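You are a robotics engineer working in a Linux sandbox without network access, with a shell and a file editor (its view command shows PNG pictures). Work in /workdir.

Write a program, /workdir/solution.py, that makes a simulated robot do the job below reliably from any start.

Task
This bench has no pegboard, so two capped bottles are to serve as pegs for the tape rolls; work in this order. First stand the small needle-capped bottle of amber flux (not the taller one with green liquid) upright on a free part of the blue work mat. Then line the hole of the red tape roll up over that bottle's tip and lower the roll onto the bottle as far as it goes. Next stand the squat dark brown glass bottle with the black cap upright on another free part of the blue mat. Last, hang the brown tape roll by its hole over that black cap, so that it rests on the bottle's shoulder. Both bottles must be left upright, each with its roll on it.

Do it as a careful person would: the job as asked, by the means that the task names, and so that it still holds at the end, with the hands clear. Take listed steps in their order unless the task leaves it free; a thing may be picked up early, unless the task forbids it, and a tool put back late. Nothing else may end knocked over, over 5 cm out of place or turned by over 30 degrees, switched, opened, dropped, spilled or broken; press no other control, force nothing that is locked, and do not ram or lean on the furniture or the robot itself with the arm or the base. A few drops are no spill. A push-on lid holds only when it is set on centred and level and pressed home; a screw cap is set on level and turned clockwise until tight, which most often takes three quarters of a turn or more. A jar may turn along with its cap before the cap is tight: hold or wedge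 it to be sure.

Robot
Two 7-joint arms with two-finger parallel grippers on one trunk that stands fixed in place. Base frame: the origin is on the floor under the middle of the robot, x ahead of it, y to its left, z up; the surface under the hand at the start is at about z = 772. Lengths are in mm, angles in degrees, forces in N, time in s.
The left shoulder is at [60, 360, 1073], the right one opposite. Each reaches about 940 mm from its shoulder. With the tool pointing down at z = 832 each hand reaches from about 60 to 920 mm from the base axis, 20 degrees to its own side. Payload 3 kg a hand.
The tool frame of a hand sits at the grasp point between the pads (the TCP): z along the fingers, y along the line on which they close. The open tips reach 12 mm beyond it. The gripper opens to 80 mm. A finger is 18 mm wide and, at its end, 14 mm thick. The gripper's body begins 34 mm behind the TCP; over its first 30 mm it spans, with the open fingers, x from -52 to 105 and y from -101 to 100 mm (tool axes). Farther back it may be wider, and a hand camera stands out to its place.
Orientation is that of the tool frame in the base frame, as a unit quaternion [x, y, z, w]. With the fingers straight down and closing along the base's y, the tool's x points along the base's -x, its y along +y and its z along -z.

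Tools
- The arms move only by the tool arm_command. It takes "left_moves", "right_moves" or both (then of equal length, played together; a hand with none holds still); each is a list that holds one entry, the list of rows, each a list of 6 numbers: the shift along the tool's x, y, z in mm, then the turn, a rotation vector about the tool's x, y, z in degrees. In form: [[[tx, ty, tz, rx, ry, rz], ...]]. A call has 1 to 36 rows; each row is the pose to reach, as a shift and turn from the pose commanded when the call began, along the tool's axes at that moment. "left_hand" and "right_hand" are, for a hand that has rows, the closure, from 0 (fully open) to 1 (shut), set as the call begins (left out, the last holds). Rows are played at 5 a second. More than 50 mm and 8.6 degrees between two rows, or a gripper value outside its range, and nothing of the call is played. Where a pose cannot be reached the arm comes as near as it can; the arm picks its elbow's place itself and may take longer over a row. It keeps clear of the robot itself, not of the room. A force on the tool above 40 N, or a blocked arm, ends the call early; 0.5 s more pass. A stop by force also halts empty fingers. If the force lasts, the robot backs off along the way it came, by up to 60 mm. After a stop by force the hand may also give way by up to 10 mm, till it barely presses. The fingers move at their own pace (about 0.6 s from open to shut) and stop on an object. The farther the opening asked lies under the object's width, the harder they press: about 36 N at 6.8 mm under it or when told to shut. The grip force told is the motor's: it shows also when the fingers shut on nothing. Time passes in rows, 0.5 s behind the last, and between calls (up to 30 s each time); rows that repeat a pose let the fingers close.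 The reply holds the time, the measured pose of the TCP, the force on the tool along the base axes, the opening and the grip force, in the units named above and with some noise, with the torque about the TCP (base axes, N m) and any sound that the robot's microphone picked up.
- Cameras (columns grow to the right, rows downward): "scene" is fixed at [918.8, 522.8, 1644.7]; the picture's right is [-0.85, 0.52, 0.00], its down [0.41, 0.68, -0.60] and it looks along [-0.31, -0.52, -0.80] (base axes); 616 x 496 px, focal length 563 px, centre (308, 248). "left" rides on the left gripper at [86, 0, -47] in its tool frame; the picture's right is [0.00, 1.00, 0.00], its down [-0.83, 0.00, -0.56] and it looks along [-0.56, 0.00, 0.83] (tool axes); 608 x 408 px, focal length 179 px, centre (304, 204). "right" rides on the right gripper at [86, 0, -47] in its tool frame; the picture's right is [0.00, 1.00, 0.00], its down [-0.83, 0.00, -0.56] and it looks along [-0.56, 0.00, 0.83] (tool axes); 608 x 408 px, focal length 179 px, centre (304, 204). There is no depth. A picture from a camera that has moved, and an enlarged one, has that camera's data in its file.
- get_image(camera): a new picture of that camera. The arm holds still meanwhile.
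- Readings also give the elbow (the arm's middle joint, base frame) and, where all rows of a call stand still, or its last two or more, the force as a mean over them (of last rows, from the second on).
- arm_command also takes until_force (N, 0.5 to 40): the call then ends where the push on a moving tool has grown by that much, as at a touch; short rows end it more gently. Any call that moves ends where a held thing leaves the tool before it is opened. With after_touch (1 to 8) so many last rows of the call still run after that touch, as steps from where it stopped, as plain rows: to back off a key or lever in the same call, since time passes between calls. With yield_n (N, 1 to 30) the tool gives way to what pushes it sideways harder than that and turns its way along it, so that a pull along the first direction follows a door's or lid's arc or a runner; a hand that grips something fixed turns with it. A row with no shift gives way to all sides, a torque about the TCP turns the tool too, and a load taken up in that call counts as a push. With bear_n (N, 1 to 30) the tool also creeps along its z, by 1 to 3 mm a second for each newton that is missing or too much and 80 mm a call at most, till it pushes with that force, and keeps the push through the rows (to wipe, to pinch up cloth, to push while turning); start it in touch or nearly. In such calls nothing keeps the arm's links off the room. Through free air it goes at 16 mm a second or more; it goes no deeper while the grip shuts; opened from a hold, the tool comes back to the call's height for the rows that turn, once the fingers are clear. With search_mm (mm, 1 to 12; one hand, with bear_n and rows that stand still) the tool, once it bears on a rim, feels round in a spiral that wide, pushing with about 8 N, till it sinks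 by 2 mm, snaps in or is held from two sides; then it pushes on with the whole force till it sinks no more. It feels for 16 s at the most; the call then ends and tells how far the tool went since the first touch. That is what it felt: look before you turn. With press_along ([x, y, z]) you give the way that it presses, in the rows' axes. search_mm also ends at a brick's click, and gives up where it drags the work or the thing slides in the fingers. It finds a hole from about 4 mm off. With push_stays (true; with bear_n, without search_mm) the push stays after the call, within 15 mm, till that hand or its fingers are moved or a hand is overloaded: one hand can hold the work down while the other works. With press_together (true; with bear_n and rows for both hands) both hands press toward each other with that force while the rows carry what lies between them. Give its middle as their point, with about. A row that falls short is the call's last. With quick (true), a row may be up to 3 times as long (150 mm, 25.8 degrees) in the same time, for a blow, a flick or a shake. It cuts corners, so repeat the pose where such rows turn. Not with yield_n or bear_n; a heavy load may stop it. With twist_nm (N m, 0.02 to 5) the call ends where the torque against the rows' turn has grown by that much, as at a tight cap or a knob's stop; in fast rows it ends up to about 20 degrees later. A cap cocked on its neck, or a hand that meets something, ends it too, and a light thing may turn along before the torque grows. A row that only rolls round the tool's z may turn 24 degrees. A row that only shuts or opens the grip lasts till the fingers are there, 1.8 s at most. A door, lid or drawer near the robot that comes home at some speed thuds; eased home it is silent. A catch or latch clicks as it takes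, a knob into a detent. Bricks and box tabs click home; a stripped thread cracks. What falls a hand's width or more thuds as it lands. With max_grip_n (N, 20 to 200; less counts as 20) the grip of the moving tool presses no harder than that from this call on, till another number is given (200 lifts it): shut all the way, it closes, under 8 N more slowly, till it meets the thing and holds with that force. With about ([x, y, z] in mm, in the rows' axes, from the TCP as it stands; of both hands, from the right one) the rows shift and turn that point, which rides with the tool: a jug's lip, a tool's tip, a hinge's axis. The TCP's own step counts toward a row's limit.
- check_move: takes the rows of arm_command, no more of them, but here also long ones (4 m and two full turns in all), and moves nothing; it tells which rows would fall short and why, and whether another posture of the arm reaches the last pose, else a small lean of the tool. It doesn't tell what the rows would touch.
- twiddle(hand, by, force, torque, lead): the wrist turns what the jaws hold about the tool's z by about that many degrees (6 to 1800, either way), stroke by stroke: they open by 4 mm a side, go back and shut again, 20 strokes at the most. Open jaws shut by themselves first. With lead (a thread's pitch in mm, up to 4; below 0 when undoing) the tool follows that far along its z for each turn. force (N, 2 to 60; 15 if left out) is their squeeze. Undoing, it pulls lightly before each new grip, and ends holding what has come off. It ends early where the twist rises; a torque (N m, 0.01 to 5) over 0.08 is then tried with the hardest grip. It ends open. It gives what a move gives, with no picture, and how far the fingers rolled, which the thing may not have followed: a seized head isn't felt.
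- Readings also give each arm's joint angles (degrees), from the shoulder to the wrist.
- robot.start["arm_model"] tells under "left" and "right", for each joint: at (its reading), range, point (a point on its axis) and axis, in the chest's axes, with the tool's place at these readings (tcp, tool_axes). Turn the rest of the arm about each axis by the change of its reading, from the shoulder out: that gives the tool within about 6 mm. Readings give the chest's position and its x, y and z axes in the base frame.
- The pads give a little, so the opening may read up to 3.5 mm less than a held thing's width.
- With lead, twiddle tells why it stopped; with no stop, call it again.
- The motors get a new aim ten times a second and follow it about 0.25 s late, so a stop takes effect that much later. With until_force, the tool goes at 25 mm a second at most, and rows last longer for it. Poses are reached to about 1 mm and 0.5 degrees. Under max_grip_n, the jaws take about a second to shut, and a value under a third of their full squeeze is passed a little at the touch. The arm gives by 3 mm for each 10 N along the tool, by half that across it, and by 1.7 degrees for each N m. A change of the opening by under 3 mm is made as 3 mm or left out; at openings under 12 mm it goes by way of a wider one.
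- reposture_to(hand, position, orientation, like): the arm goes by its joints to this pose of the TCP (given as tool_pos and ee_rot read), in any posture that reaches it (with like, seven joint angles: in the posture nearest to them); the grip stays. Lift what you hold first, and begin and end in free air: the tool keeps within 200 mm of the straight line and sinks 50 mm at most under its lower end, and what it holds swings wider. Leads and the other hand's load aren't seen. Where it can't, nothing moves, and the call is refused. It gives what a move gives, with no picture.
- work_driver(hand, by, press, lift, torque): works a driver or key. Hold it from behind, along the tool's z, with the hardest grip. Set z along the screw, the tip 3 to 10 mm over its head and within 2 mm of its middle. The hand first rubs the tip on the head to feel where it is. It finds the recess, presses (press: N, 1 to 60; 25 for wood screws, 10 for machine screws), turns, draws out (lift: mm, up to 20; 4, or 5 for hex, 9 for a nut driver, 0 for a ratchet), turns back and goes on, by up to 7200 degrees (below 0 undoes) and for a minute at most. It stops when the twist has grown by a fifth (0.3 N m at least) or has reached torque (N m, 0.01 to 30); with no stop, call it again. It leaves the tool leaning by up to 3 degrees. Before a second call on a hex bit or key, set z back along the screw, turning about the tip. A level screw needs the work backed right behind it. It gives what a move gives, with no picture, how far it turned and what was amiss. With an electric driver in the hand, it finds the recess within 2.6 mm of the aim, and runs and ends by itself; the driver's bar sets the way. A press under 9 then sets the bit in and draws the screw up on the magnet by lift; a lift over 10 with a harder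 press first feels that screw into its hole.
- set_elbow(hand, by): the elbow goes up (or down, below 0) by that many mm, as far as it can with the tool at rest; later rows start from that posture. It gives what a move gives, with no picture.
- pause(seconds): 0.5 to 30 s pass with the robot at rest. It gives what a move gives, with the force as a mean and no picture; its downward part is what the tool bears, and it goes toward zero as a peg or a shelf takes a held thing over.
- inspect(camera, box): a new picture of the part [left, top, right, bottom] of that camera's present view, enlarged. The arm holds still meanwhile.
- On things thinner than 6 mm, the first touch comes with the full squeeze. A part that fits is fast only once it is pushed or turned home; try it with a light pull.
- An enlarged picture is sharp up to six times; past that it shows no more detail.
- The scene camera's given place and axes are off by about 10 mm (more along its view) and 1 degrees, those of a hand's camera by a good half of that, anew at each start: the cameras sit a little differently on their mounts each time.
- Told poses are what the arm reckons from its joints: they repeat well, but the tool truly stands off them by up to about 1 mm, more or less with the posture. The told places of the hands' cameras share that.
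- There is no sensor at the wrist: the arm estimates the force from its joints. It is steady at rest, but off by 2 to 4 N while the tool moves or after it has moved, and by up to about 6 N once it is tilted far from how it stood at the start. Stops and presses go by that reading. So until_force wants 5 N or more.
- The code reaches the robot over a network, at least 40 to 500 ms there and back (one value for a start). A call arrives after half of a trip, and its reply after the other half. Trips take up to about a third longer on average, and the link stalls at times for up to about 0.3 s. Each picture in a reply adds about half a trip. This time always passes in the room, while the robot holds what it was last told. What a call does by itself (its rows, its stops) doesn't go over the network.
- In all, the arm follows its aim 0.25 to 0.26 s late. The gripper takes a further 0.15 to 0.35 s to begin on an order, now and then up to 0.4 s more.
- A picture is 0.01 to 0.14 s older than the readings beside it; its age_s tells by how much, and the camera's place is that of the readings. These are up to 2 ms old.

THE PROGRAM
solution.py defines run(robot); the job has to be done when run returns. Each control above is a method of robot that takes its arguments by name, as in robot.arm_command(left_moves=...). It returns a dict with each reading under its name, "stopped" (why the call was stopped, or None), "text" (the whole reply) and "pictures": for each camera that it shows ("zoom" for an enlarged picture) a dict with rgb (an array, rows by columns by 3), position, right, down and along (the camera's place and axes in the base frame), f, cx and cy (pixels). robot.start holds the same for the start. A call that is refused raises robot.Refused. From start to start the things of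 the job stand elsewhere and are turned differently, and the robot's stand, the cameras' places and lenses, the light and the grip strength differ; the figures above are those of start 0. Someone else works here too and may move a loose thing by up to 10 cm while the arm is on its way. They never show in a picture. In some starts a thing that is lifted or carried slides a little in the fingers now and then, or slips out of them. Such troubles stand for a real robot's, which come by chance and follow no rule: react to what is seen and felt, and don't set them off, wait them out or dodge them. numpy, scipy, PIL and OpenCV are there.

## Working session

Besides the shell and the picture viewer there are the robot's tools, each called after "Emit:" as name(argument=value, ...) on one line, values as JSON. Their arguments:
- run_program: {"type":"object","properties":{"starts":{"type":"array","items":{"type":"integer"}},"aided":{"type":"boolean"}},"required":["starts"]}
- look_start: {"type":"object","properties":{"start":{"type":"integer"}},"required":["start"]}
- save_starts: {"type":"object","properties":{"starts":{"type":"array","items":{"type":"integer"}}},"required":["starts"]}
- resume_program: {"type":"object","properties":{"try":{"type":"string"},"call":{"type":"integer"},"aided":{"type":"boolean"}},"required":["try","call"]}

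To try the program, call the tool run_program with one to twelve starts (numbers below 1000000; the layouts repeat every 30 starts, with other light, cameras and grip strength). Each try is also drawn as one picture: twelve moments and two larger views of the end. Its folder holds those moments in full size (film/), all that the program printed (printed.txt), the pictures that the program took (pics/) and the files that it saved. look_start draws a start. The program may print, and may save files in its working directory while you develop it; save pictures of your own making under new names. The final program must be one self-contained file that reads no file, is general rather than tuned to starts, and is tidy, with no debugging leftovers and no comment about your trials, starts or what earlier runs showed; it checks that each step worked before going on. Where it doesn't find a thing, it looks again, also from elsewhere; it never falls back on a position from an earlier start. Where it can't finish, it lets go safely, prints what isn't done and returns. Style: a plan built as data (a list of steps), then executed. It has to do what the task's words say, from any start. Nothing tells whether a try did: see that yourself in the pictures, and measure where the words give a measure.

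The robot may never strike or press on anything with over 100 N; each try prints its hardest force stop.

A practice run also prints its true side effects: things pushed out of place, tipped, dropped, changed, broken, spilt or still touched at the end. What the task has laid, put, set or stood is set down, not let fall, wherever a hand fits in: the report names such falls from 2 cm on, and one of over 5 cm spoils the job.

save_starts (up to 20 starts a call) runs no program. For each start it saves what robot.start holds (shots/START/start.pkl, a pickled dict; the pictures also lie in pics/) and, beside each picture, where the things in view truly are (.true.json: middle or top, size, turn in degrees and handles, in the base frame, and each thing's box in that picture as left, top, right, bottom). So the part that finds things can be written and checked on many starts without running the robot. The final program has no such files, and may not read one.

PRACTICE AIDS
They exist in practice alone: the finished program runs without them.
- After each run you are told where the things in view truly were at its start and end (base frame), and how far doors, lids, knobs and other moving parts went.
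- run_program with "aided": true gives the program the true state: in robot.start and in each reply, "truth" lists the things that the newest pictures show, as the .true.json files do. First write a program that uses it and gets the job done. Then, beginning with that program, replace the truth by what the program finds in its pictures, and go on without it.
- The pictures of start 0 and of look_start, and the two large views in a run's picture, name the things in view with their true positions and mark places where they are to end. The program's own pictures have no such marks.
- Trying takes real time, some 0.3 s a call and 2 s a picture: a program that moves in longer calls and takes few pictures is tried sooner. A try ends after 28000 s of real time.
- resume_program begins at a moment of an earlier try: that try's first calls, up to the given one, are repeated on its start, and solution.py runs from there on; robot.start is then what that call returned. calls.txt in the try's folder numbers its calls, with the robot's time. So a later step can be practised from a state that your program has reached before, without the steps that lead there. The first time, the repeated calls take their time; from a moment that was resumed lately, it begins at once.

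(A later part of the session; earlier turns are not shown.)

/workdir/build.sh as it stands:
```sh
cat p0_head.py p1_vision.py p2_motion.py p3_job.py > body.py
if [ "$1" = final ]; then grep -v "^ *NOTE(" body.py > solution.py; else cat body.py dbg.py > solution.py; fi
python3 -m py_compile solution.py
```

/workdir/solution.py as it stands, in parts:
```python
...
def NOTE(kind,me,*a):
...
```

Emit:
run_program(starts=[0,1,2,3], aided=true)

```text
start 0: the program ran to its end; ended at 339 s after 173 calls; force stops 0; side effects: none; picture: runs/036_start0/film.png
truly, at the start (base frame, mm): flux bottle middle [882.0, 10.0, 786.0], turned -115.0 degrees; silicone work mat middle [700.0, 200.0, 763.0], turned -90.0 degrees; double sided tape roll middle [401.0, 240.0, 769.0], turned 140.0 degrees; primer bottle middle [410.0, -100.0, 775.0], turned -90.0 degrees; heat tape roll middle [452.0, 72.0, 772.0], turned 85.0 degrees; computer mouse middle [655.0, -177.0, 792.0], turned 4.0 degrees; left mouse button middle [682.0, -189.0, 797.0], slid to -0.0 (shut 0.0, open 1.0); right mouse button middle [680.0, -163.0, 797.0], slid to -0.0 (shut 0.0, open 1.0); bottle cap middle [410.0, -100.0, 790.0], turned -90.0 degrees; mouse pad middle [748.0, -204.0, 774.0], turned -89.0 degrees; magnet pin middle [722.0, 197.0, 776.0], turned -86.0 degrees; glue remover middle [754.0, -74.0, 788.0], turned 9.0 degrees; tweezer leg middle [713.0, 124.0, 767.0], turned to -0.0 degrees (shut 0.0, open 5.0); tweezers middle [709.0, 117.0, 767.0], turned -159.0 degrees; phone back cover middle [803.0, -177.0, 781.0], turned -94.0 degrees; opening card middle [680.0, 66.0, 764.0], turned -20.0 degrees
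truly, at the end (base frame, mm): flux bottle middle [624.0, 262.0, 787.0], turned -126.0 degrees; silicone work mat middle [700.0, 200.0, 763.0], turned -90.0 degrees; double sided tape roll middle [622.0, 260.0, 772.0], turned 143.0 degrees; primer bottle middle [635.0, 136.0, 778.0], turned -56.0 degrees; heat tape roll middle [636.0, 136.0, 794.0], turned 121.0 degrees; bottle cap middle [635.0, 136.0, 793.0], turned -56.0 degrees; needle cap middle [622.0, 259.0, 814.0], turned -126.0 degrees; opening card middle [680.0, 66.0, 764.0], turned -20.0 degrees; tweezer leg middle [713.0, 124.0, 767.0], turned to -0.0 degrees (shut 0.0, open 5.0); tweezers middle [709.0, 117.0, 767.0], turned -159.0 degrees; magnet pin middle [722.0, 197.0, 776.0], turned -86.0 degrees; magnet pin middle [759.0, 171.0, 776.0], turned -86.0 degrees; phone mainboard middle [761.0, 198.0, 776.0], turned -86.0 degrees; magnet pin middle [761.0, 225.0, 776.0], turned -86.0 degrees; magnet pin middle [788.0, 173.0, 776.0], turned -86.0 degrees; wiping tissue middle [789.0, 93.0, 775.0], its own corners [[762.0, 136.0, 776.0], [748.0, 72.0, 772.0], [810.0, 47.0, 772.0], [832.0, 112.0, 769.0]], 85% lying open
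truly, parts that move: left mouse button slides from 0 (shut) to 1 (open) mm: -0 at the start, -0 to -0 on the way, -0 at the end; right mouse button slides from 0 (shut) to 1 (open) mm: -0 at the start, -0 to -0 on the way, -0 at the end; tweezer leg turns from 0 (shut) to 5 (open) degrees: -0 at the start, -0 to -0 on the way, -0 at the end; scroll wheel turns from 0 (shut) to 360 (open) degrees: 0 at the start, 0 to 0 on the way, 0 at the end; remover rod turns from 0 (shut) to 360 (open) degrees: 0 at the start, 0 to 0 on the way, 0 at the end; pgdn key slides from 0 (shut) to 2 (open) mm: -0 at the start, -0 to -0 on the way, -0 at the end; pgup key slides from 0 (shut) to 2 (open) mm: -0 at the start, -0 to -0 on the way, -0 at the end; right key slides from 0 (shut) to 2 (open) mm: -0 at the start, -0 to -0 on the way, -0 at the end
(0, 0) 2, 116 down [-0.5  0.6  2.4]
hang the brown roll on the brown bottle: stopped: TEST DROP, the held thing left the tool
hang the brown roll on the brown bottle: the brown bottle does not stand on the mat
330 down [0.  0.3 1.9]
pics 65 real 1036 [('flux bo', [624.0, 262.0, 787.0], 0), ('red rol', [622.0, 260.0, 772.0], 0), ('brown b', [635.0, 136.0, 778.0], 0), ('brown r', [636.0, 136.0, 794.0], 4)]

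start 1: the program ran to its end; ended at 375 s after 218 calls; force stops 0; side effects: tape tipped; picture: runs/036_start1/film.png
truly, at the start (base frame, mm): flux bottle middle [882.0, 10.0, 786.0], turned -115.0 degrees; silicone work mat middle [700.0, 200.0, 763.0], turned -90.0 degrees; double sided tape roll middle [476.0, 156.0, 769.0], turned -12.0 degrees; primer bottle middle [410.0, -100.0, 775.0], turned -90.0 degrees; heat tape roll middle [306.0, 78.0, 772.0], turned -28.0 degrees; left mouse button middle [682.0, -189.0, 797.0], slid to -0.0 (shut 0.0, open 1.0); computer mouse middle [655.0, -177.0, 792.0], turned 4.0 degrees; right mouse button middle [680.0, -163.0, 797.0], slid to -0.0 (shut 0.0, open 1.0); mouse pad middle [748.0, -204.0, 774.0], turned -89.0 degrees; bottle cap middle [410.0, -100.0, 790.0], turned -90.0 degrees; magnet pin middle [722.0, 197.0, 776.0], turned -86.0 degrees; magnet pin middle [761.0, 225.0, 776.0], turned -86.0 degrees; glue remover middle [754.0, -74.0, 788.0], turned 9.0 degrees; phone back cover middle [803.0, -177.0, 781.0], turned -94.0 degrees; hot air hose middle [653.0, 459.0, 787.0]; phone mainboard middle [761.0, 198.0, 776.0], turned -86.0 degrees
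truly, at the end (base frame, mm): flux bottle middle [628.0, 267.0, 787.0], turned -119.0 degrees; silicone work mat middle [700.0, 200.0, 763.0], turned -90.0 degrees; double sided tape roll middle [629.0, 268.0, 772.0], turned -29.0 degrees; primer bottle middle [636.0, 140.0, 778.0], turned -56.0 degrees; heat tape roll middle [636.0, 140.0, 794.0], turned -174.0 degrees; bottle cap middle [636.0, 140.0, 793.0], turned -56.0 degrees; needle cap middle [626.0, 264.0, 814.0], turned -119.0 degrees; opening card middle [680.0, 66.0, 764.0], turned -20.0 degrees; tweezer leg middle [713.0, 124.0, 767.0], turned to -0.0 degrees (shut 0.0, open 5.0); tweezers middle [709.0, 117.0, 767.0], turned -159.0 degrees; magnet pin middle [722.0, 197.0, 776.0], turned -86.0 degrees; magnet pin middle [759.0, 171.0, 776.0], turned -86.0 degrees; phone mainboard middle [761.0, 198.0, 776.0], turned -86.0 degrees; magnet pin middle [761.0, 225.0, 776.0], turned -86.0 degrees; magnet pin middle [788.0, 173.0, 776.0], turned -86.0 degrees; wiping tissue middle [788.0, 92.0, 775.0], its own corners [[762.0, 136.0, 776.0], [748.0, 72.0, 772.0], [810.0, 47.0, 772.0], [832.0, 112.0, 769.0]], 85% lying open
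truly, parts that move: left mouse button slides from 0 (shut) to 1 (open) mm: -0 at the start, -0 to -0 on the way, -0 at the end; right mouse button slides from 0 (shut) to 1 (open) mm: -0 at the start, -0 to -0 on the way, -0 at the end; tweezer leg turns from 0 (shut) to 5 (open) degrees: -0 at the start, -0 to -0 on the way, -0 at the end; scroll wheel turns from 0 (shut) to 360 (open) degrees: 0 at the start, 0 to 0 on the way, 0 at the end; remover rod turns from 0 (shut) to 360 (open) degrees: 0 at the start, 0 to 0 on the way, 0 at the end; pgdn key slides from 0 (shut) to 2 (open) mm: -0 at the start, -0 to -0 on the way, -0 at the end; pgup key slides from 0 (shut) to 2 (open) mm: -0 at the start, -0 to -0 on the way, -0 at the end; right key slides from 0 (shut) to 2 (open) mm: -0 at the start, -0 to -0 on the way, -0 at the end
(0, 0) 35, (10, 0) 35, (-10, 0) 33, (5, 0) 34, (-5, 0) 34, (15, 0) 35, (-12, 0.5) 33, (-2, 0.5) 33, (8, 0.5) 33, (13, -0.4) 35, (3, -0.4) 35, (-7, -0.4) 35, 167 down [ 0.5  0.4 35. ]
(0, 0) 35, (10, 0) 35, (-10, 0) 29, (5, 0) 30, (-5, 0) 31, (15, 0) 37, (-12, 0.5) 39, (-2, 0.5) 38, (8, 0.5) 40, (13, -0.4) 40, (3, -0.4) 39, (-7, -0.4) 39, 258 down [-0.4  1.  38.7]
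hang the brown roll on the brown bottle: stopped: TEST DROP, the held thing left the tool
366 down [-0.1 -0.1  1.2]
pics 55 real 1616 [('flux bo', [628.0, 267.0, 787.0], 0), ('red rol', [629.0, 268.0, 772.0], 0), ('brown b', [636.0, 140.0, 778.0], 0), ('brown r', [636.0, 140.0, 794.0], 180)]

start 2: the program ran to its end; ended at 227 s after 126 calls; force stops 0; side effects: stock tape tipped; picture: runs/036_start2/film.png
truly, at the start (base frame, mm): flux bottle middle [882.0, -90.0, 786.0], turned -115.0 degrees; silicone work mat middle [700.0, 100.0, 763.0], turned -90.0 degrees; double sided tape roll middle [310.0, -26.0, 769.0], turned 101.0 degrees; primer bottle middle [410.0, -200.0, 775.0], turned -90.0 degrees; heat tape roll middle [498.0, -93.0, 772.0], turned 58.0 degrees; magnet pin middle [722.0, 97.0, 776.0], turned -86.0 degrees; magnet pin middle [761.0, 125.0, 776.0], turned -86.0 degrees; phone mainboard middle [761.0, 98.0, 776.0], turned -86.0 degrees; magnet pin middle [759.0, 71.0, 776.0], turned -86.0 degrees; tweezer leg middle [713.0, 24.0, 767.0], turned to -0.0 degrees (shut 0.0, open 5.0); tweezers middle [709.0, 17.0, 767.0], turned -159.0 degrees; magnet pin middle [788.0, 73.0, 776.0], turned -86.0 degrees; magnet pin middle [799.0, 109.0, 776.0], turned -86.0 degrees; board holder plate middle [787.0, 93.0, 769.0], turned -105.0 degrees; needle cap middle [864.0, 27.0, 837.0], turned -90.0 degrees; antenna board middle [809.0, 148.0, 764.0], turned -86.0 degrees
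truly, at the end (base frame, mm): flux bottle middle [642.0, 160.0, 787.0], turned -141.0 degrees; silicone work mat middle [700.0, 100.0, 763.0], turned -90.0 degrees; double sided tape roll middle [640.0, 159.0, 772.0], turned 41.0 degrees; primer bottle middle [624.0, 36.0, 778.0], turned -20.0 degrees; heat tape roll middle [624.0, 36.0, 794.0], turned 92.0 degrees; bottle cap middle [624.0, 36.0, 793.0], turned -20.0 degrees; needle cap middle [639.0, 158.0, 814.0], turned -141.0 degrees; opening card middle [680.0, -34.0, 764.0], turned -20.0 degrees; tweezer leg middle [713.0, 24.0, 767.0], turned to -0.0 degrees (shut 0.0, open 5.0); tweezers middle [709.0, 17.0, 767.0], turned -159.0 degrees; magnet pin middle [722.0, 97.0, 776.0], turned -86.0 degrees; magnet pin middle [759.0, 71.0, 776.0], turned -86.0 degrees; phone mainboard middle [761.0, 98.0, 776.0], turned -86.0 degrees; magnet pin middle [761.0, 125.0, 776.0], turned -86.0 degrees; magnet pin middle [788.0, 73.0, 776.0], turned -86.0 degrees; toothbrush middle [746.0, -91.0, 772.0], turned -4.0 degrees
truly, parts that move: tweezer leg turns from 0 (shut) to 5 (open) degrees: -0 at the start, -0 to -0 on the way, -0 at the end; scroll wheel turns from 0 (shut) to 360 (open) degrees: 0 at the start, 0 to 0 on the way, 0 at the end; left mouse button slides from 0 (shut) to 1 (open) mm: -0 at the start, -0 to -0 on the way, -0 at the end; right mouse button slides from 0 (shut) to 1 (open) mm: -0 at the start, -0 to -0 on the way, -0 at the end; remover rod turns from 0 (shut) to 360 (open) degrees: 0 at the start, 0 to 0 on the way, 0 at the end; pgdn key slides from 0 (shut) to 2 (open) mm: -0 at the start, -0 to -0 on the way, -0 at the end; pgup key slides from 0 (shut) to 2 (open) mm: -0 at the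 start, -0 to -0 on the way, -0 at the end; right key slides from 0 (shut) to 2 (open) mm: -0 at the start, -0 to -0 on the way, -0 at the end
hang the red roll on the flux bottle: stopped: TEST DROP, the held thing left the tool
(0, 0) 1, 151 down [0.  0.3 1.3]
218 down [-0.1  0.3  0.2]
pics 45 real 627 [('flux bo', [642.0, 160.0, 787.0], 0), ('red rol', [640.0, 159.0, 772.0], 180), ('brown b', [624.0, 36.0, 778.0], 0), ('brown r', [624.0, 36.0, 794.0], 0)]

start 3: the program ran to its end; ended at 317 s after 180 calls; force stops 0; side effects: stock tape tipped; picture: runs/036_start3/film.png
truly, at the start (base frame, mm): flux bottle middle [882.0, -40.0, 786.0], turned -115.0 degrees; silicone work mat middle [700.0, 150.0, 763.0], turned -90.0 degrees; double sided tape roll middle [456.0, 74.0, 769.0], turned 98.0 degrees; primer bottle middle [410.0, -150.0, 775.0], turned -90.0 degrees; heat tape roll middle [458.0, -51.0, 772.0], turned 45.0 degrees; left mouse button middle [682.0, -239.0, 797.0], slid to -0.0 (shut 0.0, open 1.0); computer mouse middle [655.0, -227.0, 792.0], turned 4.0 degrees; right mouse button middle [680.0, -213.0, 797.0], slid to -0.0 (shut 0.0, open 1.0); bottle cap middle [410.0, -150.0, 790.0], turned -90.0 degrees; mouse pad middle [748.0, -254.0, 774.0], turned -89.0 degrees; magnet pin middle [722.0, 147.0, 776.0], turned -86.0 degrees; hot air hose middle [652.0, 410.0, 787.0]; magnet pin middle [761.0, 175.0, 776.0], turned -86.0 degrees; tweezer leg middle [713.0, 74.0, 767.0], turned to -0.0 degrees (shut 0.0, open 5.0); phone mainboard middle [761.0, 148.0, 776.0], turned -86.0 degrees; magnet pin middle [759.0, 121.0, 776.0], turned -86.0 degrees
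truly, at the end (base frame, mm): flux bottle middle [676.0, 176.0, 787.0], turned -70.0 degrees; silicone work mat middle [700.0, 150.0, 763.0], turned -90.0 degrees; double sided tape roll middle [677.0, 174.0, 772.0], turned 49.0 degrees; primer bottle middle [621.0, 75.0, 778.0], turned -23.0 degrees; heat tape roll middle [621.0, 75.0, 794.0], turned 74.0 degrees; bottle cap middle [621.0, 75.0, 793.0], turned -23.0 degrees; needle cap middle [677.0, 173.0, 814.0], turned -70.0 degrees; opening card middle [680.0, 16.0, 764.0], turned -20.0 degrees; tweezer leg middle [713.0, 74.0, 767.0], turned to -0.0 degrees (shut 0.0, open 5.0); tweezers middle [709.0, 68.0, 767.0], turned -159.0 degrees; magnet pin middle [722.0, 147.0, 776.0], turned -86.0 degrees; magnet pin middle [759.0, 121.0, 776.0], turned -86.0 degrees; phone mainboard middle [761.0, 148.0, 776.0], turned -86.0 degrees; magnet pin middle [761.0, 175.0, 776.0], turned -86.0 degrees; toothbrush middle [746.0, -41.0, 772.0], turned -4.0 degrees; magnet pin middle [788.0, 123.0, 776.0], turned -86.0 degrees
truly, parts that move: left mouse button slides from 0 (shut) to 1 (open) mm: -0 at the start, -0 to -0 on the way, -0 at the end; right mouse button slides from 0 (shut) to 1 (open) mm: -0 at the start, -0 to -0 on the way, -0 at the end; tweezer leg turns from 0 (shut) to 5 (open) degrees: -0 at the start, -0 to -0 on the way, -0 at the end; remover rod turns from 0 (shut) to 360 (open) degrees: 0 at the start, 0 to 0 on the way, 0 at the end; pgdn key slides from 0 (shut) to 2 (open) mm: -0 at the start, -0 to -0 on the way, -0 at the end; pgup key slides from 0 (shut) to 2 (open) mm: -0 at the start, -0 to -0 on the way, -0 at the end; right key slides from 0 (shut) to 2 (open) mm: -0 at the start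, -0 to -0 on the way, -0 at the end; rshift key slides from 0 (shut) to 2 (open) mm: -0 at the start, -0 to -0 on the way, -0 at the end
hang the red roll on the flux bottle: stopped: TEST DROP, the held thing left the tool
stand the flux bottle on the mat: the hand cannot bring the flux bottle there as it is held
put the flux bottle by: the hand cannot bring the flux bottle there as it is held
(0, 0) 32, (10, 0) 32, (-10, 0) 2, 247 down [0.2 0.5 1.8]
309 down [0.3 0.1 0.7]
pics 61 real 1087 [('flux bo', [676.0, 176.0, 787.0], 0), ('red rol', [677.0, 174.0, 772.0], 180), ('brown b', [621.0, 75.0, 778.0], 0), ('brown r', [621.0, 75.0, 794.0], 1)]
```

```bash
cd /workdir && mv drops.json drops_off.json
for s in 0 1 2 3; do echo "== $s"; awk '/TEST DROP/{on=1; print substr($0,1,60)} on&&/ fit /{k=$2; n=split($0,a," "); for(i=1;i<=n;i++){if(a[i]=="sup")su=a[i+1]; if(a[i]=="like")li=a[i+1]}; if(k!=l && su+li/2>0.75 && c<5){print substr($0,1,135); l=k; c++}}' runs/036_start$s/dbg.txt | tr -s ' '; done
```

```text
== 0
 arm_command t178.2 [625.2, 135.3, 830.0] gap 0.0 F [-0.2,
184 [35] h-4 l20 fit brown roll [588.1 137.1 785.8] tilt 89.9 sup 0.87 like 0.78 err [-0.9 -0.9 -1.2] ttilt 90
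184 [36] h-4 l20 fit brown bottle [634.6 134.6 777.5] tilt 0.0 sup 0.83 like 0.92 err [-0.4 -1.4 -0.5] ttilt 0
208 [37] h-182 l-24 fit brown roll [590.1 138.1 786.4] tilt 89.8 sup 0.90 like 0.77 err [ 1.1 0.1 -0.6] ttilt 90
210 [38] h-182 l-24 fit brown roll [589.3 138. 787.3] tilt 90.1 sup 0.89 like 0.71 err [0.3 0. 0.3] ttilt 90
227 [39] h-4 l66 fit brown roll [588.6 136.8 860.9] tilt 0.3 sup 0.93 like 0.53 err [-1.4 -0.2 -0.1] ttilt 0
== 1
 arm_command t327.8 [630.9, 139.6, 829.4] gap 0.0 F [-1.0,
334 [44] h-4 l20 fit brown roll [564.2 144.7 774.7] tilt 0.6 sup 0.87 like 0.48 err [-0.8 0.7 -0.3] ttilt 180
334 [45] h-4 l20 fit brown bottle [636.1 140.6 776.7] tilt 0.0 sup 0.84 like 0.95 err [ 0.1 0.6 -1.3] ttilt 0
343 [46] h-0 l19 fit brown roll [564.5 144.8 774.9] tilt 0.0 sup 0.97 like 0.59 err [-0.5 0.8 -0.1] ttilt 180
345 [47] h0 l19 fit brown roll [564.6 144.8 774.8] tilt 0.0 sup 0.94 like 0.48 err [-0.4 0.8 -0.2] ttilt 180
349 [48] h0 l19 fit brown roll [564.6 144.5 775.2] tilt 0.1 sup 0.79 like 0.31 err [-0.4 0.5 0.2] ttilt 180
== 2
 arm_command t108.6 [627.9, 156.0, 865.8] gap 0.0 F [-0.4,
115 [19] h12 l40 fit red roll [589.8 145.2 771.3] tilt 4.2 sup 0.88 like 0.97 err [-1.2 -0.8 -0.7] ttilt 180
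115 [20] h12 l40 fit flux bottle [641.3 160.2 784.2] tilt 0.0 sup 0.78 like 0.83 err [-0.7 0.2 -2.8] ttilt 0
120 [21] h-17 l40 fit red roll [589.9 145. 771.5] tilt 0.1 sup 0.98 like 0.95 err [-1.1 -1. -0.5] ttilt 180
122 [22] h-16 l40 fit red roll [590. 145.6 772. ] tilt 0.0 sup 0.99 like 0.97 err [-1. -0.4 0. ] ttilt 180
126 [23] h-16 l40 fit red roll [590. 145.4 772. ] tilt 0.0 sup 0.99 like 0.91 err [-1. -0.6 -0. ] ttilt 180
== 3
 arm_command t100.6 [626.6, 209.0, 866.1] gap 0.0 F [-0.9,
107 [19] h15 l40 fit red roll [580.8 198.6 771.6] tilt 0.3 sup 0.98 like 0.95 err [ 0.8 0.6 -0.4] ttilt 180
107 [23] h15 l40 fit flux bottle [688.9 220.1 774.3] tilt 93.4 sup 0.73 like 0.83 err [-0.1 0.1 1.3] ttilt 91
120 [24] h30 l15 fit flux bottle [689.7 220. 772.3] tilt 91.0 sup 0.80 like 0.85 err [ 0.7 -0. -0.7] ttilt 91
122 [25] h30 l15 fit flux bottle [689.2 220.2 772.6] tilt 90.6 sup 0.81 like 0.83 err [ 0.2 0.2 -0.4] ttilt 91
159 [28] h10 l15 fit flux bottle [575. 63.9 772.1] tilt 89.9 sup 0.82 like 0.74 err [ 0. 0.9 -0.9] ttilt 91
```

```bash
cd /workdir && sh build.sh final && cp solution.py final_v3.py && diff final_v2.py final_v3.py; grep -c "NOTE\|open(\|truth\|pickle" solution.py; awk 'length>120{print FNR": "length}' solution.py
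```

```text
707a708
>         A roll looks the same from both sides; if it has tumbled onto its rim, its top faces the way that it went.
721a723,725
>         last = self.poses[thing]
>         if thing.hole and last.tilt < 45 and pose.tilt > 65 and pose.axis[:2] @ (pose.centre - last.centre)[:2] < 0:
>             pose = Pose(pose.centre, -pose.axis)
0
```

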